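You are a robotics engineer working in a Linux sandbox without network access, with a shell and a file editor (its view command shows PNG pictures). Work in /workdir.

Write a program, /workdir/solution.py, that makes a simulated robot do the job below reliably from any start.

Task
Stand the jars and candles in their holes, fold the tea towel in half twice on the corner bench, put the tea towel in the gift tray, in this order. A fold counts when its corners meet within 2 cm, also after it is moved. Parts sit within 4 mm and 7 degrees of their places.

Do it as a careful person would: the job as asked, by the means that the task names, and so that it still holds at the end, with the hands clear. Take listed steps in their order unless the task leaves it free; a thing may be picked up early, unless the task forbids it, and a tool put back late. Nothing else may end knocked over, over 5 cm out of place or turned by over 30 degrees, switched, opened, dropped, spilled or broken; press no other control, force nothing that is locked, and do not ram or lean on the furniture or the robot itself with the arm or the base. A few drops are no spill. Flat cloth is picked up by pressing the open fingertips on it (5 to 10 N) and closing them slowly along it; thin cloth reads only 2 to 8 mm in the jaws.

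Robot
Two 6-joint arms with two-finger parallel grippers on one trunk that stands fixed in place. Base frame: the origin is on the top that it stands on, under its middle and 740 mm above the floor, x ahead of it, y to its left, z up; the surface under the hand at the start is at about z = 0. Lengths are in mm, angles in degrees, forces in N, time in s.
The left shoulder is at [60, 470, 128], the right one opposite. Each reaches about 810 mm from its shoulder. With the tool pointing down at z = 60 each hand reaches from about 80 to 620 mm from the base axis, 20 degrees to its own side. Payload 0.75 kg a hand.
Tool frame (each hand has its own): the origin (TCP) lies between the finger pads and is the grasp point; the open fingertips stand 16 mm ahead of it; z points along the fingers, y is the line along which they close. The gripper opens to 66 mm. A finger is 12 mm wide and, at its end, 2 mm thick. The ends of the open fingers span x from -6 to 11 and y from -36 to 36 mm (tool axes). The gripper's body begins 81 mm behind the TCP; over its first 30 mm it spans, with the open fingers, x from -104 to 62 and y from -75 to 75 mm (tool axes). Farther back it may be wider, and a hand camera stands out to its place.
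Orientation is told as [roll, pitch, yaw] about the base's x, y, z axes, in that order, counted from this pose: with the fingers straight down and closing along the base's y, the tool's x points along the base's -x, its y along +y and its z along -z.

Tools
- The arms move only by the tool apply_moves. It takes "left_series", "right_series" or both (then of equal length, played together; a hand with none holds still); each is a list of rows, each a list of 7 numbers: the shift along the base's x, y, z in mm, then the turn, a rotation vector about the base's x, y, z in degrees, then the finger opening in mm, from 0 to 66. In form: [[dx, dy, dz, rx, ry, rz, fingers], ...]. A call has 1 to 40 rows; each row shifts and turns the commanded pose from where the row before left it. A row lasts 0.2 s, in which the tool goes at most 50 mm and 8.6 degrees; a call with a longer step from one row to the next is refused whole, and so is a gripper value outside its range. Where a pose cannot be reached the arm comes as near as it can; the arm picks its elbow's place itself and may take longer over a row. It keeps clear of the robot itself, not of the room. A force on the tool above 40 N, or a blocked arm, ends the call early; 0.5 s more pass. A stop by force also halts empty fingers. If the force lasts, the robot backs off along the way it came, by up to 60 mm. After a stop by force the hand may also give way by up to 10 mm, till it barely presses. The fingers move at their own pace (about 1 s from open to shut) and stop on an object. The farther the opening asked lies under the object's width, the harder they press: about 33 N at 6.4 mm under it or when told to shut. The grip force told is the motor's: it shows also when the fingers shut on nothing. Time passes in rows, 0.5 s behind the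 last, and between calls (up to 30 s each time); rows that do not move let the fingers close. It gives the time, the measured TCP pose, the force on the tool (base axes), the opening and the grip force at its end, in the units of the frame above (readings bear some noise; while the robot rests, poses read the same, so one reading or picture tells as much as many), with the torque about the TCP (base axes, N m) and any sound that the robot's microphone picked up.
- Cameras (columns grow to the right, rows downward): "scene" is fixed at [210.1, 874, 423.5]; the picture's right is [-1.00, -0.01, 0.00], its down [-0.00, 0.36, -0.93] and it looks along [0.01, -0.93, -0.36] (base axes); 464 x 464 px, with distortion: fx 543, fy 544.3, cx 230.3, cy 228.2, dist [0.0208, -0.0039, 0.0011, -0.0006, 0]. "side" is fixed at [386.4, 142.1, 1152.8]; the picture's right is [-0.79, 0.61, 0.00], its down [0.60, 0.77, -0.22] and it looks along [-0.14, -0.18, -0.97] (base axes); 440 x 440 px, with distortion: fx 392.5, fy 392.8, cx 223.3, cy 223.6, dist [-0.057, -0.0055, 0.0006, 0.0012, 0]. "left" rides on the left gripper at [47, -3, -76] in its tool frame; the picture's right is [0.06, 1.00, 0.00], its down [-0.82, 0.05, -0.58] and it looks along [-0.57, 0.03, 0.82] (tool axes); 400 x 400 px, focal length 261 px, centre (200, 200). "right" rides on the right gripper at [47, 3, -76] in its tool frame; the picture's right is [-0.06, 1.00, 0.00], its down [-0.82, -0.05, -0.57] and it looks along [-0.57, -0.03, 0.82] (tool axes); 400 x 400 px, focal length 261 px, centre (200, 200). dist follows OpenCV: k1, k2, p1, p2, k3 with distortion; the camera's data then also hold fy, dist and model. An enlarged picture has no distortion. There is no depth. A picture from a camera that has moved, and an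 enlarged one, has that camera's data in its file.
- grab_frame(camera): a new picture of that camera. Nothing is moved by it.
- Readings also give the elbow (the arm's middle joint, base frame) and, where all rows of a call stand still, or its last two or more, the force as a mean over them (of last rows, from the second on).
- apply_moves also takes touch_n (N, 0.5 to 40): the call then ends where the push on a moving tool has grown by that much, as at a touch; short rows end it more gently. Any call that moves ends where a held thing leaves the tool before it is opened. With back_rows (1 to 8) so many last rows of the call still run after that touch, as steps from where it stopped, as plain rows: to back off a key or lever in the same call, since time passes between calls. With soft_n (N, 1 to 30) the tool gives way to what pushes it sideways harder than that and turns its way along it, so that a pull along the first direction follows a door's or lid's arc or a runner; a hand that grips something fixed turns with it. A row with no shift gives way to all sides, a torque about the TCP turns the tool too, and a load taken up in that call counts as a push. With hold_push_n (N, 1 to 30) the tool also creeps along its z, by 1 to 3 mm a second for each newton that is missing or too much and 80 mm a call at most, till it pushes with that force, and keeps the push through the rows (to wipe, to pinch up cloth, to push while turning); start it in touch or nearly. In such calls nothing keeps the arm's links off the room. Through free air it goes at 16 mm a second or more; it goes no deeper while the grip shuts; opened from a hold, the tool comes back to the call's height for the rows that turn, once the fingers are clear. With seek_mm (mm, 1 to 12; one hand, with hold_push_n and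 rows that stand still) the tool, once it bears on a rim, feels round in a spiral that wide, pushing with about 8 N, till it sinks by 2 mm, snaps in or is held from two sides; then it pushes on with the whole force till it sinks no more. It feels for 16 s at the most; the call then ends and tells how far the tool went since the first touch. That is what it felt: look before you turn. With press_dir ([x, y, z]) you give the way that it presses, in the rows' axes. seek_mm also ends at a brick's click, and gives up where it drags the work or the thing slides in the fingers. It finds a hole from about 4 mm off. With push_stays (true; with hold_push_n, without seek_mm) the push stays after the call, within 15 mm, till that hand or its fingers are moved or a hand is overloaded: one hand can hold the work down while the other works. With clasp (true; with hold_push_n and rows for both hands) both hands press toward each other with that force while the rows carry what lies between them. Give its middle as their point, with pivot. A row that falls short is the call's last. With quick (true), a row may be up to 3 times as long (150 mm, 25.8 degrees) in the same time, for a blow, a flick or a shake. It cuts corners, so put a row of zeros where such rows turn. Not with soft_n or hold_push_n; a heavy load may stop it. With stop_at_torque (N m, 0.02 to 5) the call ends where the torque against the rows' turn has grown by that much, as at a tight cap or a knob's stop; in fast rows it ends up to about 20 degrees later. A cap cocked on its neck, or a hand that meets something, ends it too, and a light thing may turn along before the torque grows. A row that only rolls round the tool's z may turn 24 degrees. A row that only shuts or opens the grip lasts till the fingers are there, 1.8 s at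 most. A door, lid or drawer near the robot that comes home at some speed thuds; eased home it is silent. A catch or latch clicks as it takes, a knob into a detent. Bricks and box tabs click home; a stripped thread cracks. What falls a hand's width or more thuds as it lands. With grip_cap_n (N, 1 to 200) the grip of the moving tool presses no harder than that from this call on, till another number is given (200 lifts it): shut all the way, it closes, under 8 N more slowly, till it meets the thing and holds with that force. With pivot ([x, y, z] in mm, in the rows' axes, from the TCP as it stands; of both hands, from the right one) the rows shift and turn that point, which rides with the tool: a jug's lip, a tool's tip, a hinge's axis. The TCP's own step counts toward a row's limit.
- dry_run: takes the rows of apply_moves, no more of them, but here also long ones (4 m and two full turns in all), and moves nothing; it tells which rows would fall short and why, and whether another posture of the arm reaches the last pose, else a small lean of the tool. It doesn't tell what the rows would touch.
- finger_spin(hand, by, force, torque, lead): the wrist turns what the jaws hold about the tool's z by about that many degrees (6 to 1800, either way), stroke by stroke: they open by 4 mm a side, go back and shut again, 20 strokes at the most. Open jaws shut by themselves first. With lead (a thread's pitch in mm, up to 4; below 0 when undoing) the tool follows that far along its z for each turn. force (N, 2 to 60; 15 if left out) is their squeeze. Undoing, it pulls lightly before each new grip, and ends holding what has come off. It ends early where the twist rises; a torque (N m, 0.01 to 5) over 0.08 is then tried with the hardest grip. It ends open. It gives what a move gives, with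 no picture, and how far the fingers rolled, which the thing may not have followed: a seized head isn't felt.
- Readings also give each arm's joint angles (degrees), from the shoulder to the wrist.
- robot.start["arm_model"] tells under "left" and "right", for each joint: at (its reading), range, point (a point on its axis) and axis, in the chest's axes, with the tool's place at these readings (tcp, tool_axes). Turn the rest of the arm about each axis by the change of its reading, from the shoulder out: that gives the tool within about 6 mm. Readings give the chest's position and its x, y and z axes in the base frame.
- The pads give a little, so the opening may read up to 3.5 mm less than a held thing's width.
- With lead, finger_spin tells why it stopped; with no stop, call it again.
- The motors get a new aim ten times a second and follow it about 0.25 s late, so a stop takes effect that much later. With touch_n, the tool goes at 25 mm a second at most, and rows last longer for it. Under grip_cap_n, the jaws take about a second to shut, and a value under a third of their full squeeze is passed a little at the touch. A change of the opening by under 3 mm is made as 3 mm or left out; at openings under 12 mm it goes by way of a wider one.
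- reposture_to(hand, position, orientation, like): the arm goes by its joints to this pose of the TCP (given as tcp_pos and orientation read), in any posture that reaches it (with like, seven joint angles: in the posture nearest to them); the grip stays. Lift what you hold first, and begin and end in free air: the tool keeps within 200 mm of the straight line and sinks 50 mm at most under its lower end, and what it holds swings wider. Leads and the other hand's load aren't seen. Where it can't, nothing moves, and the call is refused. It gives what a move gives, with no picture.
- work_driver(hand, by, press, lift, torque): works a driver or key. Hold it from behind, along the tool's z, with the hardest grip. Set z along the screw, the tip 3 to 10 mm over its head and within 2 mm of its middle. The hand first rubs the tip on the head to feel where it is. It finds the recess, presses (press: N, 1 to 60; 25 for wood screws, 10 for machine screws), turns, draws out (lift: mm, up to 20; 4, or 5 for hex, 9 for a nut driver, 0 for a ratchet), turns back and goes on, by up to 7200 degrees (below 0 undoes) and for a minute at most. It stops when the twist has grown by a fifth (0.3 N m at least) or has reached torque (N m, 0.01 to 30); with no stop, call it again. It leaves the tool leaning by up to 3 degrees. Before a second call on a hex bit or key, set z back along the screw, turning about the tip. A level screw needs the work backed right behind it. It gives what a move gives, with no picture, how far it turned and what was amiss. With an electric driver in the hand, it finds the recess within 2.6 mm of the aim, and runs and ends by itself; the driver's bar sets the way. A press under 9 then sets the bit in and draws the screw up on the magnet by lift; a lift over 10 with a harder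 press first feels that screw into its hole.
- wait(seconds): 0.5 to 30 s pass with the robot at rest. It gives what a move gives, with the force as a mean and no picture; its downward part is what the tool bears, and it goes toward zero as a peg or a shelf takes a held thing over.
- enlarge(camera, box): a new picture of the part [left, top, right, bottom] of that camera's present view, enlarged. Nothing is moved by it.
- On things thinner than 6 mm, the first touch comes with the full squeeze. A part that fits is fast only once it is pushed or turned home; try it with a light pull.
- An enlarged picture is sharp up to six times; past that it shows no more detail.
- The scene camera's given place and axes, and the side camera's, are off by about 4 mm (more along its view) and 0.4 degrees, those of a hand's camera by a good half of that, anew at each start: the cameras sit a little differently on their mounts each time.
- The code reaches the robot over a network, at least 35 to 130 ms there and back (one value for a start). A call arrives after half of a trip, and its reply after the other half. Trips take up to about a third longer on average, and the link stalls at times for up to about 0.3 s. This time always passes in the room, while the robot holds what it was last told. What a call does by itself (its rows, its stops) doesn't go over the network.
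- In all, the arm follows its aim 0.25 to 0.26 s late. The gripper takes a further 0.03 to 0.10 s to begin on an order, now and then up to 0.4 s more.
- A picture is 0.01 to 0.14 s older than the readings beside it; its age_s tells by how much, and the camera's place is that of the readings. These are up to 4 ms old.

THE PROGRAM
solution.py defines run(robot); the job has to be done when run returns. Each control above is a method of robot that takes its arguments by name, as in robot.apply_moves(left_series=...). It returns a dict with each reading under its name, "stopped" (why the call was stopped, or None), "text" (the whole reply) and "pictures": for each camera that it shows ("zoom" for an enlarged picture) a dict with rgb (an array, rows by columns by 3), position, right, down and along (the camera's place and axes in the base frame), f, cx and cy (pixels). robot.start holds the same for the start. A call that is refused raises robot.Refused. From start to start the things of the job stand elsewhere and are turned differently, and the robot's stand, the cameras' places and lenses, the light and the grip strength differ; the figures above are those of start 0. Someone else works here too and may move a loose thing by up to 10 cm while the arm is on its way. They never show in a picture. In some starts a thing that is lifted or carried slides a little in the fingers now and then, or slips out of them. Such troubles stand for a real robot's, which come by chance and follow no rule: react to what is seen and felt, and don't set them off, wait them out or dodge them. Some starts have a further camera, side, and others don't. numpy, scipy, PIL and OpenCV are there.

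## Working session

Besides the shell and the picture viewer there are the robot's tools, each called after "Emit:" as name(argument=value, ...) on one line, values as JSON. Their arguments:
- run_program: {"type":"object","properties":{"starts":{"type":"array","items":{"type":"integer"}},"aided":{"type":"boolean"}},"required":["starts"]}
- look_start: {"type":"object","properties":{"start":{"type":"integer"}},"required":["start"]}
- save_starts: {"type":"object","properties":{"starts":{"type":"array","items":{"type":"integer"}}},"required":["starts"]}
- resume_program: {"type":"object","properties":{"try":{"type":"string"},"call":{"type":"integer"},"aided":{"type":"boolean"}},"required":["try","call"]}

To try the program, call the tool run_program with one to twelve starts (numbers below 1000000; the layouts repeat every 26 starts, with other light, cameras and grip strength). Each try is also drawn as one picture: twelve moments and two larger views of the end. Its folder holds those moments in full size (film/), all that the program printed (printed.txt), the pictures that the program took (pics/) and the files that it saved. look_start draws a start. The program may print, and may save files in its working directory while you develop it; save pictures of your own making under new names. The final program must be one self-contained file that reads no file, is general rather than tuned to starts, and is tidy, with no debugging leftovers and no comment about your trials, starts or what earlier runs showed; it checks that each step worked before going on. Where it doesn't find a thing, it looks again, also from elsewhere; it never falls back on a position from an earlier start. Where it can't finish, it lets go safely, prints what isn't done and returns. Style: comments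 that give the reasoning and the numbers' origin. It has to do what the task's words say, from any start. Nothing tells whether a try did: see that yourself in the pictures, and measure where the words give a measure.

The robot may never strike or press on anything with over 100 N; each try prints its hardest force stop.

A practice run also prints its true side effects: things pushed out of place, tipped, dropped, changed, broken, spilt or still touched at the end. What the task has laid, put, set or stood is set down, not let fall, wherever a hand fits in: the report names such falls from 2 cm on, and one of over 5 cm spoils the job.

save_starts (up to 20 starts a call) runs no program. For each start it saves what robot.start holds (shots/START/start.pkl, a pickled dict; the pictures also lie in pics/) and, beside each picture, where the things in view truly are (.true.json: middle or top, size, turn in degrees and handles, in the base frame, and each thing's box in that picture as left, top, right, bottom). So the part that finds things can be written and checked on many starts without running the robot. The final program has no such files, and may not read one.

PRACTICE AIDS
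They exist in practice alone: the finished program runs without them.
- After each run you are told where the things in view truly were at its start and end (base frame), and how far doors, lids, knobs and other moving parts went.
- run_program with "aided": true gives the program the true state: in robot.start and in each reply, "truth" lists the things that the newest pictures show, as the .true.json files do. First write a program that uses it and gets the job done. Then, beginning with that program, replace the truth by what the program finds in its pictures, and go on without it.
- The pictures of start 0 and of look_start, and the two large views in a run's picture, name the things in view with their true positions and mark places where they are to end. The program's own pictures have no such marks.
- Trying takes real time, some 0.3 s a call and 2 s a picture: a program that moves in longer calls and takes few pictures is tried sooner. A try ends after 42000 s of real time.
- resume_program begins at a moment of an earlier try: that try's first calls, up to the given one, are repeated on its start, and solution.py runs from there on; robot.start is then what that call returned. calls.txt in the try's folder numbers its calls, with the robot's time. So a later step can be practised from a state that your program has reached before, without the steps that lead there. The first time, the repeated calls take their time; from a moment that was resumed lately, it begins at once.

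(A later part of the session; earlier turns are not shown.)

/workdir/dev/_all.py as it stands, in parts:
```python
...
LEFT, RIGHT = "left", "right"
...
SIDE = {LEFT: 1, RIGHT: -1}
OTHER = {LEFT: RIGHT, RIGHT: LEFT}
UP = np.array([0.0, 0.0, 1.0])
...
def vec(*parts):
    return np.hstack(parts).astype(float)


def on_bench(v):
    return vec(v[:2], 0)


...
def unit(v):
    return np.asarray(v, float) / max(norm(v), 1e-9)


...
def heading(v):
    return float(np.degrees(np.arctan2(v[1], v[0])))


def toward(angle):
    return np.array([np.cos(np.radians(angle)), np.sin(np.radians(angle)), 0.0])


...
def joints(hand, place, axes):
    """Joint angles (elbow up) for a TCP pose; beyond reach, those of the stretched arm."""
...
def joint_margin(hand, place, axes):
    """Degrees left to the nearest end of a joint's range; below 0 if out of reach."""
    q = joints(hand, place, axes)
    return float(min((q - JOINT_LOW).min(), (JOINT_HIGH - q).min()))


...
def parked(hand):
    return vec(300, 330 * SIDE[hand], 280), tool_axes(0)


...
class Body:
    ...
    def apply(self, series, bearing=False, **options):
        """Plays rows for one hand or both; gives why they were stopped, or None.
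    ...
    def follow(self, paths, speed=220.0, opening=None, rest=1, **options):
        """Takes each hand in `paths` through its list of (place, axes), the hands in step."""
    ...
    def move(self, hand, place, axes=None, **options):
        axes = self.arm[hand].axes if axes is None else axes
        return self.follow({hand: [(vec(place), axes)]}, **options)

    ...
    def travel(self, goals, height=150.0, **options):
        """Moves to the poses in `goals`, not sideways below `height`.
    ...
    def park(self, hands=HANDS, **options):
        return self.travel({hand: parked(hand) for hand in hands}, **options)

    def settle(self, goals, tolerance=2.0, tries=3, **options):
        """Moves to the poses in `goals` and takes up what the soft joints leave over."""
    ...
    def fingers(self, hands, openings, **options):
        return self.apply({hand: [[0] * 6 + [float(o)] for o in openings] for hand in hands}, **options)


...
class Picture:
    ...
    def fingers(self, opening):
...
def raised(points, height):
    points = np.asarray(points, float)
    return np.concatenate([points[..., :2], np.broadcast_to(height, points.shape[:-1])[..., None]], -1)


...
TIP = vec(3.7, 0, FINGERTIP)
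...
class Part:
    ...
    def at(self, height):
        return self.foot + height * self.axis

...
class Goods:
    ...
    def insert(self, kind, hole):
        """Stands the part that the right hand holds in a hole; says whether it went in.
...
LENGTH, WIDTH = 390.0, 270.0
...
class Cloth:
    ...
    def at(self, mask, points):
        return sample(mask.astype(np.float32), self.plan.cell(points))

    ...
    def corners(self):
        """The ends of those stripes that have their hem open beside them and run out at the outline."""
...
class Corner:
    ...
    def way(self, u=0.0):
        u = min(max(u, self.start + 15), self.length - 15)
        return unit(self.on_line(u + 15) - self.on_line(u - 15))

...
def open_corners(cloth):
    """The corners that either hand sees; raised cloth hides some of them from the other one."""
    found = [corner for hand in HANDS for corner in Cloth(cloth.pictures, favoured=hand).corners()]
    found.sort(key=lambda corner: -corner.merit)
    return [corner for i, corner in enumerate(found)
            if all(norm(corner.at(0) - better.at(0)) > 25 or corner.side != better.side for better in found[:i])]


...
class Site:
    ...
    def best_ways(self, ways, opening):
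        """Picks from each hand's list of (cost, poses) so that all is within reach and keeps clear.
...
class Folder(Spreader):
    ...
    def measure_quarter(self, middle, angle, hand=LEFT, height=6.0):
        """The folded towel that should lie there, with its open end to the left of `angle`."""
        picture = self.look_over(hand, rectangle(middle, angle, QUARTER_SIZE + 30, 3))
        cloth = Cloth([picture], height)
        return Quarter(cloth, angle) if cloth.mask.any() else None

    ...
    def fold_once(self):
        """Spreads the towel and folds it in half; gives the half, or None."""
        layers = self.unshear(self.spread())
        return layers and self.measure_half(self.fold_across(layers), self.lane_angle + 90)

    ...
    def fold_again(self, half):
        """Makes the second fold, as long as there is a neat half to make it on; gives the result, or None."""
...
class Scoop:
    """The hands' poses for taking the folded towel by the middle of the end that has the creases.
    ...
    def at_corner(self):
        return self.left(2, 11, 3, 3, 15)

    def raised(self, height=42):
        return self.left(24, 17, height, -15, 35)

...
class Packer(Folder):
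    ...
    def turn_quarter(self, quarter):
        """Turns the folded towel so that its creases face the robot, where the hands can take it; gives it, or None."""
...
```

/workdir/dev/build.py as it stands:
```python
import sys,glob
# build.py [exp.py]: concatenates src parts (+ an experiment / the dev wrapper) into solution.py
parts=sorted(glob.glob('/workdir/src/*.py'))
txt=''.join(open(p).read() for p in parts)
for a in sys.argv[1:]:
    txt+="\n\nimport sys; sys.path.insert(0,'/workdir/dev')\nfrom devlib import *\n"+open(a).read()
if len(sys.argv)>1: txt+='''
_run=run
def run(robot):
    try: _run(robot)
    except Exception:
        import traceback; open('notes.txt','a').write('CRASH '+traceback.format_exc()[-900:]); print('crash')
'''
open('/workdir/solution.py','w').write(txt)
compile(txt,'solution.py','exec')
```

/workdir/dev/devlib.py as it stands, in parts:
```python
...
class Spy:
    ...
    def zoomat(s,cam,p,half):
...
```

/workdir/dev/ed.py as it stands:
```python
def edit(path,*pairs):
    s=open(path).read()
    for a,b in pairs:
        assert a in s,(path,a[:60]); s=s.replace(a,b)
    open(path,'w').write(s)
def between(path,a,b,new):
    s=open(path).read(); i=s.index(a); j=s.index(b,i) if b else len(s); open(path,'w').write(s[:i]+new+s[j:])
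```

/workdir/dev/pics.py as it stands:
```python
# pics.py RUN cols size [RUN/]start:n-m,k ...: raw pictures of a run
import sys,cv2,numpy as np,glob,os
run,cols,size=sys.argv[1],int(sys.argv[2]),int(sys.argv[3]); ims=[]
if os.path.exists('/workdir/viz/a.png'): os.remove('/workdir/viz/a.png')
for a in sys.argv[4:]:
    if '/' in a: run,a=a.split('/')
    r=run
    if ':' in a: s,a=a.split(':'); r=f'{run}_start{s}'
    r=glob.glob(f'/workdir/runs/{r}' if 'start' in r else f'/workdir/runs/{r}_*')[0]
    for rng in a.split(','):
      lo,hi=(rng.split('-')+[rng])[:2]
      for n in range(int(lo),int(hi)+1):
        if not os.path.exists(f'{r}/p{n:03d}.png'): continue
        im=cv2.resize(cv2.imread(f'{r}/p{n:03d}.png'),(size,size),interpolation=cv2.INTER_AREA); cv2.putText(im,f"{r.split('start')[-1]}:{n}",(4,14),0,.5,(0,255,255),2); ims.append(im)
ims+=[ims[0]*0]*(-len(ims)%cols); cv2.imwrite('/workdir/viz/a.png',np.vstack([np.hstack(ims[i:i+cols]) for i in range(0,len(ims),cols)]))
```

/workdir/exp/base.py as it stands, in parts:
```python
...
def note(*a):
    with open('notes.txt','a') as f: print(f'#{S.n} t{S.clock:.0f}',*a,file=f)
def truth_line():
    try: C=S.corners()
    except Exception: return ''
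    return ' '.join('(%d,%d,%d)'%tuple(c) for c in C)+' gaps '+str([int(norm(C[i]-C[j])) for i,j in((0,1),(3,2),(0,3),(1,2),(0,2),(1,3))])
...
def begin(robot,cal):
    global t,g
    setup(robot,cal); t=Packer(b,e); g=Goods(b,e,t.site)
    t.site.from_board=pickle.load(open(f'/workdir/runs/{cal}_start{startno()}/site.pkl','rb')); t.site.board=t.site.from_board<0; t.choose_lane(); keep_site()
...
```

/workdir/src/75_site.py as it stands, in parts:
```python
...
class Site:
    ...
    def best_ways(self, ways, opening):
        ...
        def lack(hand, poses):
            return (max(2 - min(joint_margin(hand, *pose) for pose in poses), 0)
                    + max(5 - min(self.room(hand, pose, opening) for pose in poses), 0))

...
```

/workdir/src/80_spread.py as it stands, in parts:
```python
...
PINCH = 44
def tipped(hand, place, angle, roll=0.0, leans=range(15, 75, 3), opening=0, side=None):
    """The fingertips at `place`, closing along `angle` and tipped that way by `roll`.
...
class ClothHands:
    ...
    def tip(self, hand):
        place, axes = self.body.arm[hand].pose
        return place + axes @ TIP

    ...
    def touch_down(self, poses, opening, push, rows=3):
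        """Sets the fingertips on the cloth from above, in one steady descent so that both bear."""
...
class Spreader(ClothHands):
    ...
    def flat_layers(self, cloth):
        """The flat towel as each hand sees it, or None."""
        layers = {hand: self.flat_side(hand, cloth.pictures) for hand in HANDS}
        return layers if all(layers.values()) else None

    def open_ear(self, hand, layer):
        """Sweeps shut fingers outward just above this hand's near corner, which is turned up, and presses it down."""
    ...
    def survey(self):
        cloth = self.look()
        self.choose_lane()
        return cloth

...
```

View /workdir/viz/a.png

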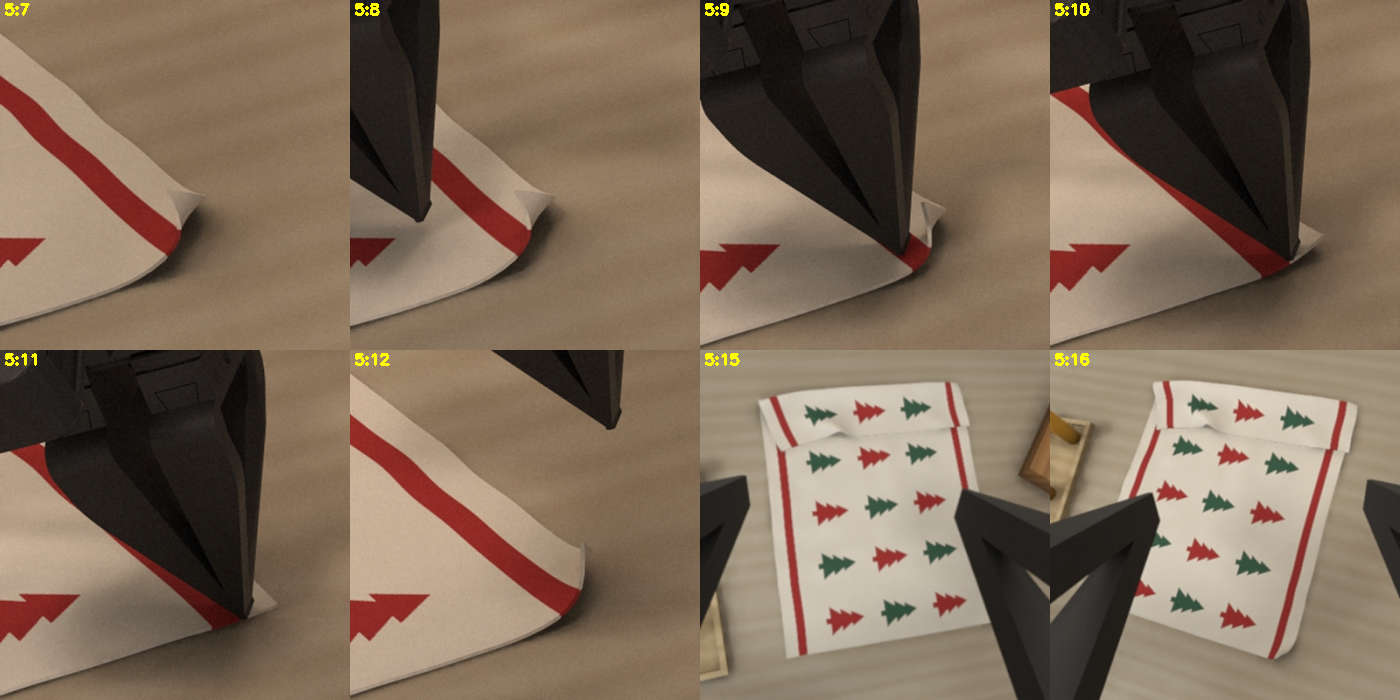

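```bash
cd /workdir; python3 - <<'E'
import sys; sys.path.insert(0,'dev')
from ed import *
between('src/80_spread.py','    def open_ear','    def choose_lane','''    def open_ear(self, hand, layer):
        """Takes this hand's near corner, which is turned up, by its tip and bends it the other way.

        Merely pressed flat, it would spring up again."""
        side, body = SIDE[hand], self.body
        corner, inward = on_bench(layer.at(0, side * WIDTH / 2)), unit(layer.u - side * layer.v)
        # A dog-ear stands on a line 14 mm in from the corner. The tip is carried in over the towel,
        # pointing backward, so that the cloth leaves the jaws in a sharp bend.
        steps = ((14, 50, 0), (14, 7, 0), (40, 50, 20), (90, 65, 45), (125, 45, 45), (90, 65, 45), (30, 45, 45), (2, 18, 45))
        ways = [(abs(lean), [tipped(hand, corner + along * inward + height * UP, heading(inward), roll, [lean], 0, facing)
                             for along, height, roll in steps]) for lean in range(-20, 21, 10) for facing in (1, -1)]
        paths, short = self.site.best_ways({hand: ways}, 44)
        note('short',short)
        if short < 4:
            above, grip, *bend = paths[hand]
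            body.travel({hand: above, OTHER[hand]: parked(OTHER[hand])}, opening=PINCH, height=100)
            body.settle({hand: grip}, speed=60)
            self.peek()
            body.fingers([hand], [0, 0])
            self.peek()
            for pose in bend:
                body.follow({hand: [pose]}, speed=100)
                self.peek()
            body.fingers([hand], [24])
            body.move(hand, body.arm[hand].place + 60 * UP - 15 * inward)

''')
E
cat > exp/e2.py <<'E'
def run(robot):
    begin(robot,'116')
    cloth=t.survey(); y=t.flat_layers(cloth)
    c=S.corners()[3]; S.zoomat('scene',c,50); S.zoomat('scene',c,50)
    t.peek=lambda:(S.zoomat('scene',t.tip(RIGHT),70),note(short(t.tip(RIGHT)),R.opening,truth_line()))
    t.open_ear(RIGHT,y[RIGHT]); S.zoomat('scene',c,70)
    cloth=t.survey(); y=t.flat_layers(cloth)
    note([(short(k),k.square) for k in open_corners(cloth)])
E
python3 dev/build.py exp/base.py exp/e2.py
```

```text
(no output)
```

Emit:
resume_program(try="117_start5", call=99, aided=true)

```text
start 5: the program ran to its end; ended at 241 s after 33 calls; force stops 0; side effects: none; picture: runs/122_start5/film.png
truly, at the start (base frame, mm): gift tray middle [332.0, -246.0, 12.0], turned 50.0 degrees; jam jar middle [248.0, 337.0, 33.0], turned -123.0 degrees; jam jar middle [350.0, 320.0, 33.0], turned 88.0 degrees; jam jar middle [422.0, 322.0, 33.0], turned -49.0 degrees; beeswax candle middle [256.0, 276.0, 41.0], turned -90.0 degrees; beeswax candle middle [337.0, 268.0, 41.0], turned 77.0 degrees; beeswax candle middle [423.0, 258.0, 41.0], turned 64.0 degrees; tea towel middle [371.0, -17.0, 23.0], its own corners [[382.0, 89.0, 2.0], [315.0, -38.0, 1.0], [377.0, -139.0, 25.0], [457.0, 47.0, 1.0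]], 22% lying open; corner bench top [300.0, -22.0, 0.0], turned -90.0 degrees; gift tray top [376.0, -283.0, 6.0], turned 50.0 degrees; plywood goods board middle [330.0, 312.0, 5.0], turned -90.0 degrees; green t-shirt middle [379.0, 510.0, 35.0], its own corners (two of the hem, then the upper outer ends) [[281.0, 488.0, 2.0], [371.0, 475.0, 1.0], [450.0, 439.0, 1.0], [344.0, 608.0, 1.0]], the middle of its top edge [476.0, 549.0, 8.0], 22% lying open
truly, at the end (base frame, mm): gift tray middle [417.0, -372.0, 12.0], turned 50.0 degrees; jam jar middle [248.0, 337.0, 33.0], turned -123.0 degrees; jam jar middle [350.0, 320.0, 33.0], turned 88.0 degrees; jam jar middle [422.0, 322.0, 33.0], turned -49.0 degrees; beeswax candle middle [256.0, 276.0, 41.0], turned -90.0 degrees; beeswax candle middle [337.0, 268.0, 41.0], turned 77.0 degrees; beeswax candle middle [423.0, 258.0, 41.0], turned 64.0 degrees; tea towel middle [390.0, 27.0, 2.0], its own corners [[216.0, 178.0, 1.0], [459.0, 140.0, 4.0], [463.0, -120.0, 2.0], [201.0, -96.0, 13.0]], 83% lying open; corner bench top [300.0, -22.0, 0.0], turned -90.0 degrees; gift tray top [460.0, -409.0, 6.0], turned 50.0 degrees; plywood goods board middle [330.0, 312.0, 5.0], turned -90.0 degrees
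```

```bash
cd /workdir && cut -c1-230 runs/122_start5/notes.txt; python3 dev/pics.py 122 4 350 5:7-16,19,20
```

```text
#5 t211 LOOK [1, 2, 3, 4] (219,181,1) (461,142,4) (465,-118,2) (221,-78,16) gaps [245, 247, 259, 260, 387, 325]
#5 t211 FLAT {l:Layer(205,46,0)a-4.5n14s-1.1, r:Layer(205,46,0)a-4.4n13s-1.4}
#8 t211 short 0
#11 t221 (207,-80,7) 43.9 (219,181,1) (461,142,4) (465,-118,2) (221,-78,16) gaps [245, 247, 259, 260, 387, 325]
#13 t223 (206,-80,6) 1.4 (219,181,1) (461,142,4) (465,-118,2) (213,-84,16) gaps [245, 254, 265, 260, 387, 335]
#15 t224 (226,-64,47) 1.4 (219,181,1) (461,142,4) (465,-118,2) (230,-70,55) gaps [245, 245, 256, 260, 387, 317]
#17 t226 (264,-31,67) 1.1 (219,181,1) (461,142,4) (465,-118,2) (268,-40,74) gaps [245, 223, 237, 260, 387, 274]
#19 t228 (291,-7,45) 1.1 (219,181,1) (461,142,4) (465,-118,2) (295,-16,53) gaps [245, 204, 217, 260, 387, 234]
#21 t229 (265,-31,63) 1.1 (219,181,1) (461,142,4) (465,-118,2) (269,-40,70) gaps [245, 221, 236, 260, 387, 272]
#23 t231 (219,-70,46) 1.1 (219,181,1) (461,142,4) (465,-118,2) (223,-78,53) gaps [245, 250, 264, 260, 387, 327]
#25 t232 (197,-88,19) 1.1 (216,178,1) (459,140,4) (463,-120,2) (201,-96,27) gaps [245, 264, 275, 260, 387, 350]
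#33 t240 LOOK [17, 18, 19, 20] (216,178,1) (459,140,4) (463,-120,2) (201,-96,13) gaps [245, 263, 274, 260, 387, 349]
#33 t240 FLAT {l:Layer(201,43,0)a-4.2n14s-1.1, r:Layer(202,44,0)a-4.2n13s-1.3}
#33 t240 [('C1(190,-74,0)L264', np.True_), ('C-1(207,160,0)L245', np.True_), ('C-1(524,-104,0)L68', np.True_), ('C1(528,138,0)L69', np.True_)]
```

View /workdir/viz/a.png

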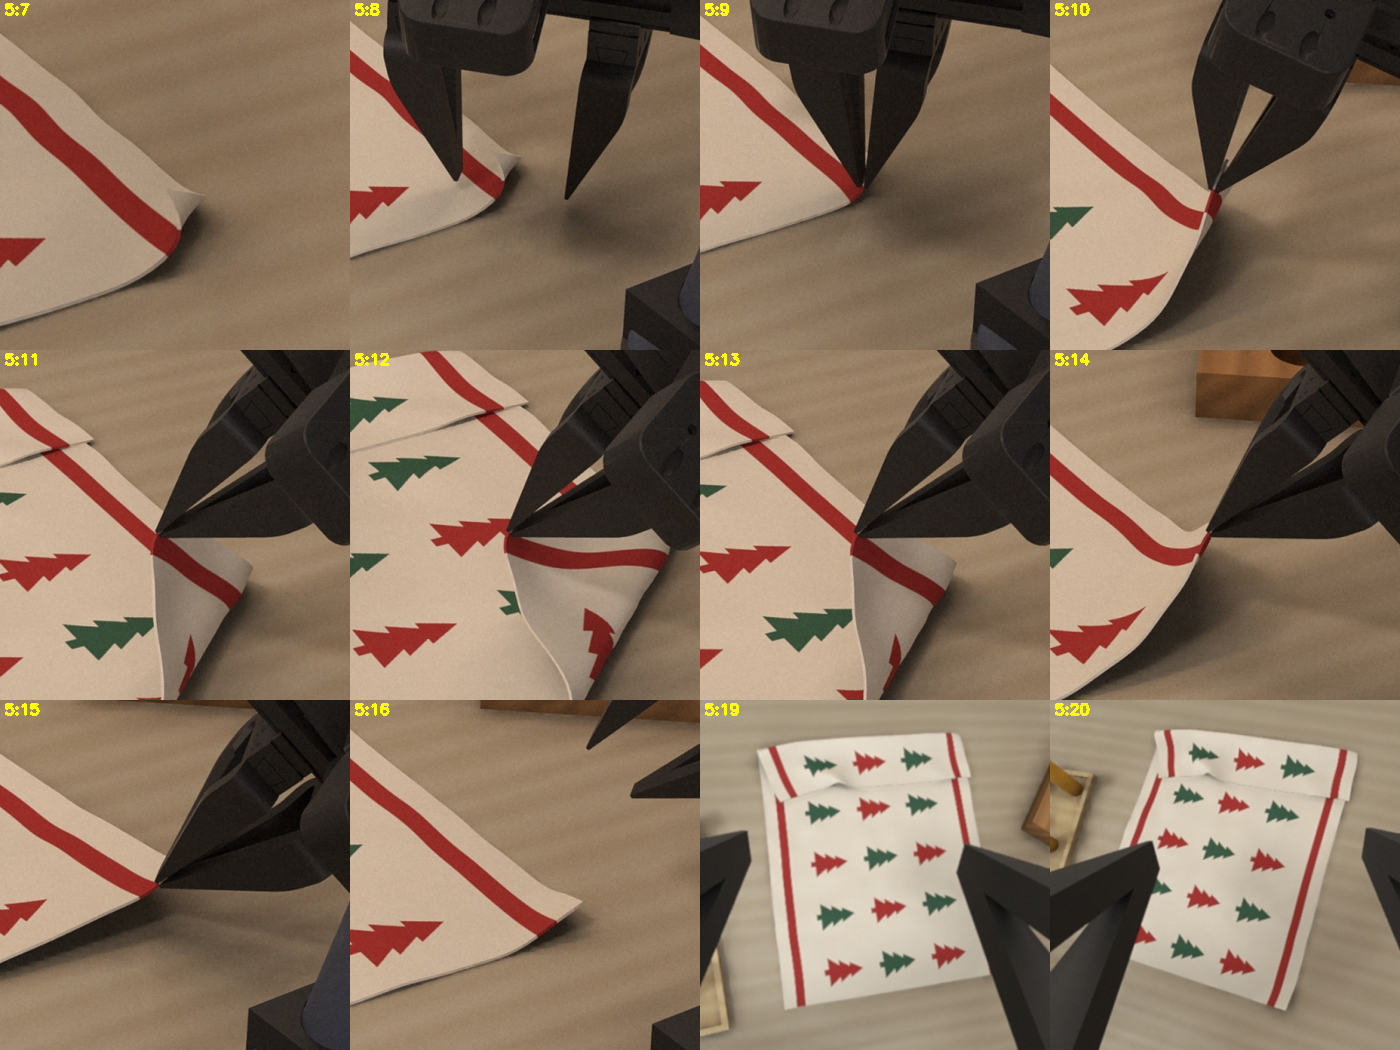

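```bash
cd /workdir; python3 - <<'E'
import sys; sys.path.insert(0,'dev')
from ed import *
edit('src/80_spread.py',
("((14, 50, 0), (14, 7, 0), (40, 50, 20), (90, 65, 45), (125, 45, 45), (90, 65, 45), (30, 45, 45), (2, 18, 45))",
 "((14, 50, 0), (14, 7, 0), (40, 50, 20), (100, 65, 50), (155, 30, 50), (100, 65, 50), (35, 45, 50), (8, 18, 50))"),
("""        note('short',short)
""",""),
("""            self.peek()
            body.fingers([hand], [0, 0])
            self.peek()
            for pose in bend:
                body.follow({hand: [pose]}, speed=100)
                self.peek()
""","""            body.fingers([hand], [0, 0])
            body.follow({hand: bend}, speed=80)
"""))
E
cat > exp/e2.py <<'E'
def run(robot):
    begin(robot,'116')
    cloth=t.survey(); y=t.flat_layers(cloth)
    c=S.corners()[3]; S.zoomat('scene',c,50)
    t.open_ear(RIGHT,y[RIGHT]); S.zoomat('scene',c,70)
    q=t.turn_quarter(t.fold_again(t.fold_once())); note('READY')
E
python3 dev/build.py exp/base.py exp/e2.py
```

```text
(no output)
```

Emit:
resume_program(try="117_start5", call=99, aided=true)

```text
start 5: the program ran to its end; ended at 385 s after 82 calls; force stops 0; side effects: none; picture: runs/123_start5/film.png
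truly, at the start (base frame, mm): gift tray middle [332.0, -246.0, 12.0], turned 50.0 degrees; jam jar middle [248.0, 337.0, 33.0], turned -123.0 degrees; jam jar middle [350.0, 320.0, 33.0], turned 88.0 degrees; jam jar middle [422.0, 322.0, 33.0], turned -49.0 degrees; beeswax candle middle [256.0, 276.0, 41.0], turned -90.0 degrees; beeswax candle middle [337.0, 268.0, 41.0], turned 77.0 degrees; beeswax candle middle [423.0, 258.0, 41.0], turned 64.0 degrees; tea towel middle [371.0, -17.0, 23.0], its own corners [[382.0, 89.0, 2.0], [315.0, -38.0, 1.0], [377.0, -139.0, 25.0], [457.0, 47.0, 1.0]], 22% lying open; corner bench top [300.0, -22.0, 0.0], turned -90.0 degrees; gift tray top [376.0, -283.0, 6.0], turned 50.0 degrees; plywood goods board middle [330.0, 312.0, 5.0], turned -90.0 degrees; green t-shirt middle [379.0, 510.0, 35.0], its own corners (two of the hem, then the upper outer ends) [[281.0, 488.0, 2.0], [371.0, 475.0, 1.0], [450.0, 439.0, 1.0], [344.0, 608.0, 1.0]], the middle of its top edge [476.0, 549.0, 8.0], 22% lying open
truly, at the end (base frame, mm): gift tray middle [417.0, -372.0, 12.0], turned 50.0 degrees; jam jar middle [248.0, 337.0, 33.0], turned -123.0 degrees; jam jar middle [350.0, 320.0, 33.0], turned 88.0 degrees; jam jar middle [422.0, 322.0, 33.0], turned -49.0 degrees; beeswax candle middle [256.0, 276.0, 41.0], turned -90.0 degrees; beeswax candle middle [337.0, 268.0, 41.0], turned 77.0 degrees; beeswax candle middle [423.0, 258.0, 41.0], turned 64.0 degrees; tea towel middle [406.0, 39.0, 4.0], its own corners [[515.0, 0.0, 1.0], [514.0, 10.0, 1.0], [508.0, 17.0, 11.0], [510.0, 19.0, 4.0]], 26% lying open; corner bench top [300.0, -22.0, 0.0], turned -90.0 degrees; gift tray top [460.0, -409.0, 6.0], turned 50.0 degrees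; plywood goods board middle [330.0, 312.0, 5.0], turned -90.0 degrees
```

```bash
cd /workdir && cut -c1-230 runs/123_start5/notes.txt; tail -2 runs/123_start5/calls.txt; grep -n "QUARTER\|take_quarter" runs/116_start7/notes.txt | cut -c1-200; cat dev/devlib.py | head -70
```

```text
#5 t211 LOOK [1, 2, 3, 4] (219,181,1) (461,142,4) (465,-118,2) (221,-78,16) gaps [245, 247, 259, 260, 387, 325]
#5 t211 FLAT {l:Layer(204,46,0)a-4.5n14s-1.1, r:Layer(205,46,0)a-4.5n12s-1.1}
#19 t237 LOOK [8, 9, 10, 11] (219,181,1) (461,142,4) (465,-118,2) (207,-89,16) gaps [245, 260, 270, 260, 387, 343]
#19 t237 FLAT {l:Layer(205,47,0)a-4.5n14s-1.2, r:Layer(204,46,0)a-4.3n12s-1.6}
#22 t244 sight [13] -> {l:(5,2,0), r:(3,-1,0)} open (219,181,1) (461,142,4) (465,-118,2) (207,-89,16) gaps [245, 260, 270, 260, 387, 343]
#32 t275 fold_across {l:Layer(205,47,0)a-4.5n14s-1.2, r:Layer(204,46,0)a-4.3n12s-1.6} -> (305,20,0) open 23.8 23.8
#34 t281 HALF [14] Half(294,19,0)a-1 n9 miss11 drift-3 c197/196 (204,158,3) (207,149,1) (207,-124,1) (208,-112,18) gaps [9, 20, 270, 273, 282, 261]
#42 t309 HALF [15] Half(345,48,0)a-82 n8 miss7 drift-9 c195/197 (461,170,2) (450,165,1) (199,115,1) (215,118,18) gaps [12, 23, 251, 255, 267, 240]
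#45 t314 sight [17] -> {l:(4,0,0), r:(2,-1,0)} open (461,170,2) (450,165,1) (199,115,1) (215,118,18) gaps [12, 23, 251, 255, 267, 240]
#68 t349 sight [19] -> {l:(1,-9,0), r:(-11,-11,0)} open (465,159,2) (455,157,1) (322,135,133) (329,139,126) gaps [10, 10, 185, 188, 195, 178]
#72 t358 fold_over Half(345,48,0)a-82 n8 miss7 drift-9 c195/197 -> None open 20.2 19.8
#74 t363 QUARTER [20] ('(399,50,0)', 6, 141, 202, 0.94) (466,158,1) (456,158,1) (452,153,11) (448,159,5) gaps [10, 9, 18, 11, 17, 9]
#82 t385 QUARTER [21] ('(395,42,0)', -72, 139, 197, 0.96) (515,0,1) (514,10,1) (508,17,11) (510,19,4) gaps [10, 7, 19, 13, 20, 10]
#82 t385 READY
180 385.1 s apply_moves
181 385.1 s enlarge
21:#139 t307 QUARTER [42] ('(394,60,0)', 5, 142, 200, 0.96) (453,168,1) (454,167,3) (453,167,4) (449,162,7) gaps [2, 7, 9, 1, 3, 8]
22:#147 t332 QUARTER [43] ('(385,47,0)', -74, 141, 206, 0.92) (491,11,1) (490,9,3) (491,10,5) (488,19,7) gaps [3, 9, 10, 2, 4, 10]
23:#172 t374 take_quarter Quarter -> Scoop open 24.2 4.1
24:#179 t397 QUARTER [45] ('(354,-373,0)', 185, 142, 205, 0.92) (293,-466,7) (293,-468,9) (291,-468,11) (307,-474,10) gaps [2, 17, 16, 2, 4, 15]
25:#181 t399 QUARTER [46] ('(354,-373,0)', 185, 142, 205, 0.92) (293,-466,7) (293,-468,9) (291,-468,11) (307,-474,10) gaps [2, 17, 16, 2, 4, 15]
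# development wrapper: logs calls, truth and pictures
import pickle, json, cv2, numpy as np, time, os
np.set_printoptions(precision=1,suppress=True,linewidth=200)
class Spy:
    def __init__(s,robot,savepics=False):
        s._r=robot; s.start=robot.start; s.Refused=robot.Refused; s.truth=robot.start.get('truth'); s.n=0; s.np=0
        s.f=open('log.txt','w',buffering=1); s.clock=robot.start.get('clock',0); s.last=robot.start; s.savepics=savepics; s.tag=''
    def log(s,*a): print(*a,file=s.f)
    def __getattr__(s,name):
        fn=getattr(s._r,name)
        def call(**kw):
            s.n+=1
            try: r=fn(**kw)
            except s.Refused as e:
                s.log(f'#{s.n} {name} REFUSED {e}'); raise
            s.truth=r.get('truth',s.truth)
            if 'clock' in r:
                s.clock=r['clock']; s.last=r
                with open('moves.pkl','ab') as f: pickle.dump((name,kw,{k:v for k,v in r.items() if k not in('pictures','text','truth')}),f)
                o={k:(len(v) if k.endswith('series') else v) for k,v in kw.items()}
                hs=[h for h in('left','right') if h+'_series' in kw] or ['left','right']
                s.log(f'#{s.n} t={s.clock} {name[:5]}',' '.join(f'{k[:6]}={v}' for k,v in o.items()),' | '.join(f"{h[0]} {r[h+'_tcp_pos']} {r[h+'_orientation']} F{r[h+'_wrist_force']} o{r[h+'_opening']} g{r[h+'_grasp_force']}" for h in hs))
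                extra=[l for l in r['text'].split('\n') if not l.startswith(('clock','left_','right_','chest','left joints','right joints'))]
                if extra: s.log('   TEXT',extra)
            if r.get('pictures'):
                s.np+=1; p=list(r['pictures'].values())[0]
                s.log(f'#{s.n} pic {s.np} {kw} {s.tag}')
                pickle.dump(dict(pic={k:v for k,v in p.items() if k!='rgb'},kw=kw,tag=s.tag,call=s.n,last={k:v for k,v in s.last.items() if k not in('pictures','text','truth','arm_model')},truth=s.truth),open(f'p{s.np:03d}.pkl','wb'))
                cv2.imwrite(f'p{s.np:03d}.png',p['rgb'][:,:,::-1])
            return r
        return call
    def thing(s,name): return [t for t in s.truth if t['name']==name]
    def corners(s): return np.array(s.thing('tea towel')[0]['own_corners'])
    def towel(s,msg=''):
        t=s.thing('tea towel')[0]; m=f"   towel {msg} {[[int(v) for v in c] for c in t['own_corners']]} open {t['lies_open']} top {t['top_z']} "+str({k:v for k,v in t.items() if k not in('name','own_corners','lies_open','top_z','corners','box','centre')} or '')
        s.log(m); print(m); return t
    def zoomat(s,cam,p,half):
        c=s.start['pictures'].get(cam) if cam in('scene','side') else None
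        if c is None:
            c=s.grab_frame(camera=cam)['pictures'][cam]
            if cam in ('scene','side'): s.start['pictures'][cam]=c
        q=np.array([c['right'],c['down'],c['along']])@(np.array(p)-c['position']); u=c['f']*q[:2]/q[2]+[c['cx'],c['cy']]; r=c['f']*half/q[2]
        W=c['rgb'].shape[0]; r=min(r,W/2-1); u=np.clip(u,r,W-r)
        return s.enlarge(camera=cam,box=[int(v) for v in(u[0]-r,u[1]-r,u[0]+r,u[1]+r)])
```

```bash
cd /workdir && sed -n 8,26p runs/123_start5/log.txt | cut -c1-200; echo; grep "^#1[01] \|^#13 " runs/122_start5/log.txt | cut -c1-200; python3 dev/pics.py 123 4 350 5:7,11,14,15
```

```text
#8 t=221.7 apply right_=34 left_s=34 l [301.7, 327.5, 283.2] [-4.0, 1.4, 1.5] F[3.8, -2.0, 2.5] o43.6 g0.2 | r [209.6, -75.5, 58.4] [2.1, -0.7, -51.5] F[-0.2, 1.2, 2.2] o43.9 g0.1
#9 t=223.3 apply right_=5 r [207.5, -78.8, 20.3] [1.8, -0.4, -51.7] F[0.8, 2.3, 2.0] o43.9 g0.1
#10 t=224.7 apply right_=2 r [207.8, -79.5, 18.9] [1.5, -0.3, -52.1] F[0.0, 0.6, 1.4] o1.4 g32.4
#11 t=226.7 apply right_=23 r [249.6, -39.2, 69.8] [41.9, 1.8, -49.8] F[-0.6, 0.7, 1.9] o1.1 g33.1
   TEXT ['right hand out of reach, approached as far as the arm can: row 7 (row 7: joint 6 at its end (1 is at the shoulder); short by 11.0 mm and 6.0 degrees)']
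#12 t=227.9 apply right_=1 r [250.1, -39.1, 70.1] [42.2, 1.8, -49.9] F[0.1, 1.4, 1.7] o24.1 g0.1
#13 t=229.1 apply right_=3 r [239.0, -48.8, 127.6] [42.0, 1.6, -50.1] F[0.3, -0.2, -4.6] o24.1 g0.0
#14 pic 7 {'camera': 'scene', 'box': [239, 252, 302, 315]} 
#15 t=236.7 apply left_s=34 right_=34 l [277.9, 133.6, 290.0] [13.0, 40.5, 176.3] F[-0.4, -0.7, 2.5] o65.5 g0.0 | r [276.3, -86.4, 292.6] [-11.5, 44.6, -174.2] F[0.3, 2.6, -1.8] o65.9 g0.1
#16 pic 8 {'camera': 'left'} 
#17 pic 9 {'camera': 'right'} 
#18 pic 10 {'camera': 'left', 'box': [73, 26, 360, 313]} 
#19 pic 11 {'camera': 'right', 'box': [23, 27, 311, 315]} 
#20 t=244.3 apply left_s=20 right_=20 l [410.3, 144.6, 115.9] [-1.5, -15.1, -91.3] F[-4.1, 4.0, -0.6] o65.5 g0.1 | r [398.0, -79.9, 104.8] [-1.3, -12.3, 83.5] F[-5.8, -5.5, -1.5] o65.9 g0.0
#21 pic 12 {'camera': 'left'} 
#22 pic 13 {'camera': 'right'} 
#23 t=246.6 apply left_s=3 right_=3 l [414.6, 142.3, 75.2] [-1.2, -15.6, -91.0] F[1.4, -0.5, 3.0] o43.6 g0.1 | r [400.5, -84.6, 61.9] [-1.4, -12.4, 83.1] F[1.1, 1.2, 2.0] o43.9 g0.1
#24 t=247.8 apply left_s=3 right_=3 l [416.0, 144.4, 39.8] [-1.7, -15.6, -89.8] F[0.9, 0.6, 1.9] o43.6 g0.0 | r [399.2, -81.3, 30.1] [-1.5, -12.5, 83.4] F[1.8, 1.4, 2.2] o43.9 g0.0
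#25 t=249.2 apply left_s=4 right_=4 l [416.1, 145.0, 23.3] [-1.5, -15.5, -89.8] F[0.9, -0.8, 5.6] o43.6 g0.1 | r [400.6, -80.4, 18.7] [-1.8, -13.2, 83.4] F[-0.4, 0.3, 10.9] o44.3 g0.8

#10 t=221.4 apply right_=5 r [204.9, -73.2, 20.6] [-1.8, 0.1, 128.1] F[1.2, 0.8, 2.0] o43.9 g0.1
#11 pic 8 {'camera': 'scene', 'box': [243, 258, 307, 321]} 
#13 pic 9 {'camera': 'scene', 'box': [243, 259, 307, 322]} 
```

View /workdir/viz/a.png

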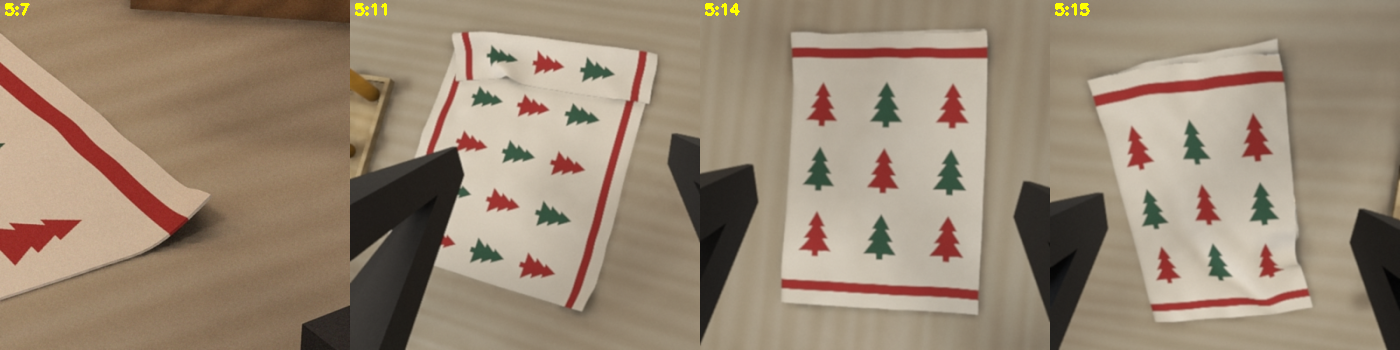

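```bash
cd /workdir && python3 - <<'E'
import sys; sys.path.insert(0,'dev')
from ed import *
edit('src/75_site.py',
("""            return (max(2 - min(joint_margin(hand, *pose) for pose in poses), 0)
""","""            rolls = [joints(hand, *pose)[5] for pose in poses]
            wraps_round = np.abs(np.diff(rolls)).max(initial=0) > 150
            return (max(2 - min(joint_margin(hand, *pose) for pose in poses), 0) + 50 * wraps_round
"""))
E
grep -n "^14[5-9] \|^150 " runs/116_start7/calls.txt; grep "^#14[5-9] " runs/116_start7/log.txt | cut -c1-100
cat > exp/e3.py <<'E'
def run(robot):
    begin(robot,'116')
    C=S.corners().mean(0) if S.truth else None
    q=t.measure_quarter(vec(390,45,0),-73)
    sc=Scoop(q.crease,q.angle+90); poses=sc.at_corner(); p=poses[LEFT][0]+poses[LEFT][1]@TIP
    b.park([RIGHT]); S.zoomat('scene',p,40)
    peek=lambda:(S.zoomat('scene',p,36),note(short(t.tip(LEFT)-p),L.opening,truth_line()))
    t.touch_down(poses,40,6); peek()
    inward=toward(sc.angle)
    for a,c in ((40,28),(28,20),(20,12),(12,0)):
        ops=[*range(a,c,-4),c] if c else [12,0]
        b.apply({LEFT:[vec(inward*(x-y)/2,0,0,0,y).tolist() for x,y in zip(ops,ops[1:])]},hold_push_n=6); peek()
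    b.follow({LEFT:[sc.raised()[LEFT]]},speed=80); peek()
E
python3 dev/build.py exp/base.py exp/e3.py
```

```text
145:145 328.5 s apply_moves
146:146 331.7 s apply_moves
147:147 332.0 s enlarge
148:148 333.9 s apply_moves
149:149 334.1 s grab_frame
150:150 338.2 s apply_moves
#145 t=328.5 apply left_s=4 right_=4 l [454.7, 110.2, 61.5] [2.1, 2.3, -32.6] F[-0.6, 0.2, -2.6] o0.
#146 t=331.7 apply left_s=12 right_=12 l [348.8, 132.5, 316.5] [-10.6, 10.2, -7.1] F[-2.3, 0.8, -3.4
#147 pic 43 {'camera': 'left', 'box': [82, 16, 294, 228]} 
#148 t=333.9 apply right_=4 r [264.9, -325.9, 382.5] [2.8, 1.7, -1.9] F[-3.7, -3.0, -6.4] o65.9 g0.1
#149 pic 44 {'camera': 'right'} 
```

Emit:
resume_program(try="123_start5", call=181, aided=true)

```text
start 5: the program ran to its end; ended at 402 s after 20 calls; force stops 0; side effects: none; picture: runs/124_start5/film.png
truly, at the start (base frame, mm): gift tray middle [332.0, -246.0, 12.0], turned 50.0 degrees; jam jar middle [248.0, 337.0, 33.0], turned -123.0 degrees; jam jar middle [350.0, 320.0, 33.0], turned 88.0 degrees; jam jar middle [422.0, 322.0, 33.0], turned -49.0 degrees; beeswax candle middle [256.0, 276.0, 41.0], turned -90.0 degrees; beeswax candle middle [337.0, 268.0, 41.0], turned 77.0 degrees; beeswax candle middle [423.0, 258.0, 41.0], turned 64.0 degrees; tea towel middle [371.0, -17.0, 23.0], its own corners [[382.0, 89.0, 2.0], [315.0, -38.0, 1.0], [377.0, -139.0, 25.0], [457.0, 47.0, 1.0]], 22% lying open; corner bench top [300.0, -22.0, 0.0], turned -90.0 degrees; gift tray top [376.0, -283.0, 6.0], turned 50.0 degrees; plywood goods board middle [330.0, 312.0, 5.0], turned -90.0 degrees; green t-shirt middle [379.0, 510.0, 35.0], its own corners (two of the hem, then the upper outer ends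) [[281.0, 488.0, 2.0], [371.0, 475.0, 1.0], [450.0, 439.0, 1.0], [344.0, 608.0, 1.0]], the middle of its top edge [476.0, 549.0, 8.0], 22% lying open
truly, at the end (base frame, mm): gift tray middle [417.0, -372.0, 12.0], turned 50.0 degrees; jam jar middle [248.0, 337.0, 33.0], turned -123.0 degrees; jam jar middle [350.0, 320.0, 33.0], turned 88.0 degrees; jam jar middle [422.0, 322.0, 33.0], turned -49.0 degrees; beeswax candle middle [256.0, 276.0, 41.0], turned -90.0 degrees; beeswax candle middle [337.0, 268.0, 41.0], turned 77.0 degrees; beeswax candle middle [423.0, 258.0, 41.0], turned 64.0 degrees; tea towel middle [402.0, 38.0, 4.0], its own corners [[514.0, 3.0, 1.0], [512.0, 13.0, 1.0], [507.0, 20.0, 10.0], [508.0, 22.0, 4.0]], 26% lying open; corner bench top [300.0, -22.0, 0.0], turned -90.0 degrees; gift tray top [460.0, -409.0, 6.0], turned 50.0 degrees; plywood goods board middle [330.0, 312.0, 5.0], turned -90.0 degrees; green t-shirt middle [379.0, 510.0, 35.0], its own corners (two of the hem, then the upper outer ends) [[281.0, 488.0, 2.0], [371.0, 475.0, 1.0], [450.0, 439.0, 1.0], [344.0, 608.0, 1.0]], the middle of its top edge [476.0, 549.0, 8.0], 22% lying open
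```

Emit:
resume_program(try="116_start7", call=147, aided=true)

```text
start 7: the program ran to its end; ended at 349 s after 20 calls; force stops 0; side effects: tea towel is still touched; picture: runs/125_start7/film.png
truly, at the start (base frame, mm): gift tray middle [410.0, -368.0, 12.0], turned -85.0 degrees; jam jar middle [321.0, 388.0, 33.0], turned -86.0 degrees; jam jar middle [395.0, 393.0, 33.0], turned -86.0 degrees; jam jar middle [456.0, 390.0, 33.0], turned 130.0 degrees; beeswax candle middle [326.0, 320.0, 41.0], turned -86.0 degrees; beeswax candle middle [392.0, 311.0, 41.0], turned -76.0 degrees; beeswax candle middle [473.0, 330.0, 41.0], turned -86.0 degrees; tea towel middle [447.0, 113.0, 21.0], its own corners [[483.0, 220.0, 1.0], [398.0, 104.0, 1.0], [431.0, -8.0, 1.0], [537.0, 188.0, 2.0]], 19% lying open; corner bench top [350.0, 28.0, 0.0], turned -90.0 degrees; gift tray top [353.0, -373.0, 6.0], turned -85.0 degrees; plywood goods board middle [397.0, 361.0, 5.0], turned -86.0 degrees; green t-shirt middle [428.0, 560.0, 35.0], its own corners (two of the hem, then the upper outer ends) [[331.0, 539.0, 2.0], [421.0, 525.0, 1.0], [500.0, 489.0, 1.0], [394.0, 658.0, 1.0]], the middle of its top edge [526.0, 599.0, 8.0], 22% lying open
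truly, at the end (base frame, mm): gift tray middle [410.0, -368.0, 12.0], turned -85.0 degrees; jam jar middle [321.0, 388.0, 33.0], turned -86.0 degrees; jam jar middle [395.0, 393.0, 33.0], turned -86.0 degrees; jam jar middle [456.0, 390.0, 33.0], turned 130.0 degrees; beeswax candle middle [326.0, 320.0, 41.0], turned -86.0 degrees; beeswax candle middle [392.0, 311.0, 41.0], turned -76.0 degrees; beeswax candle middle [473.0, 330.0, 41.0], turned -86.0 degrees; tea towel middle [385.0, 55.0, 10.0], its own corners [[487.0, 12.0, 1.0], [486.0, 11.0, 3.0], [485.0, 9.0, 5.0], [483.0, 19.0, 7.0]], 24% lying open; corner bench top [350.0, 28.0, 0.0], turned -90.0 degrees; gift tray top [353.0, -373.0, 6.0], turned -85.0 degrees; plywood goods board middle [397.0, 361.0, 5.0], turned -86.0 degrees
```

```bash
cd /workdir && cut -c1-130 runs/124_start5/notes.txt runs/125_start7/notes.txt; python3 dev/pics.py 124 4 380 5:3-9,1 125/7:3-9,1
```

```text
#2 t387 QUARTER [1] ('(395,41,0)', -72, 139, 199, 0.95) (515,0,1) (514,10,1) (508,17,11) (510,19,4) gaps [10, 7, 19, 13, 20, 10]
#10 t396 (1,-0,-2) 40.0 (515,0,1) (514,10,1) (508,17,11) (510,19,4) gaps [10, 7, 19, 13, 20, 10]
#12 t397 (3,2,-2) 28.4 (514,3,1) (512,12,1) (507,19,11) (509,21,4) gaps [9, 7, 18, 13, 20, 9]
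#14 t398 (6,3,-2) 20.2 (514,3,1) (512,12,1) (507,19,11) (509,21,4) gaps [9, 7, 18, 13, 20, 9]
#16 t399 (11,3,-2) 12.6 (514,3,1) (512,13,1) (507,20,10) (509,22,4) gaps [10, 6, 19, 12, 20, 9]
#18 t400 (15,4,-2) 0.0 (514,3,1) (512,13,1) (507,20,10) (508,22,4) gaps [10, 6, 20, 12, 20, 10]
#20 t402 (24,0,34) 0.0 (514,3,1) (512,13,1) (507,20,10) (508,22,4) gaps [10, 6, 20, 12, 20, 10]
#2 t334 QUARTER [1] ('(384,47,0)', -75, 140, 206, 0.93) (491,11,1) (490,9,3) (491,10,5) (488,19,7) gaps [3, 9, 10, 2, 4, 10]
#10 t343 (1,-2,1) 40.0 (491,11,1) (490,9,3) (491,10,5) (488,19,7) gaps [3, 9, 10, 2, 4, 10]
#12 t344 (4,-0,1) 27.7 (491,11,1) (490,10,3) (491,10,5) (488,19,7) gaps [2, 9, 10, 2, 4, 10]
#14 t346 (7,-0,2) 20.2 (491,11,1) (490,10,3) (491,10,5) (488,19,7) gaps [2, 9, 10, 2, 4, 10]
#16 t346 (11,1,2) 11.1 (490,12,1) (489,10,3) (490,11,5) (488,20,7) gaps [3, 9, 10, 2, 4, 10]
#18 t347 (15,2,2) 2.2 (487,13,1) (487,12,3) (486,10,5) (483,20,7) gaps [2, 10, 10, 3, 5, 9]
#20 t349 (23,-0,38) 2.2 (487,12,1) (486,11,3) (485,9,5) (483,19,7) gaps [2, 10, 10, 3, 5, 9]
```

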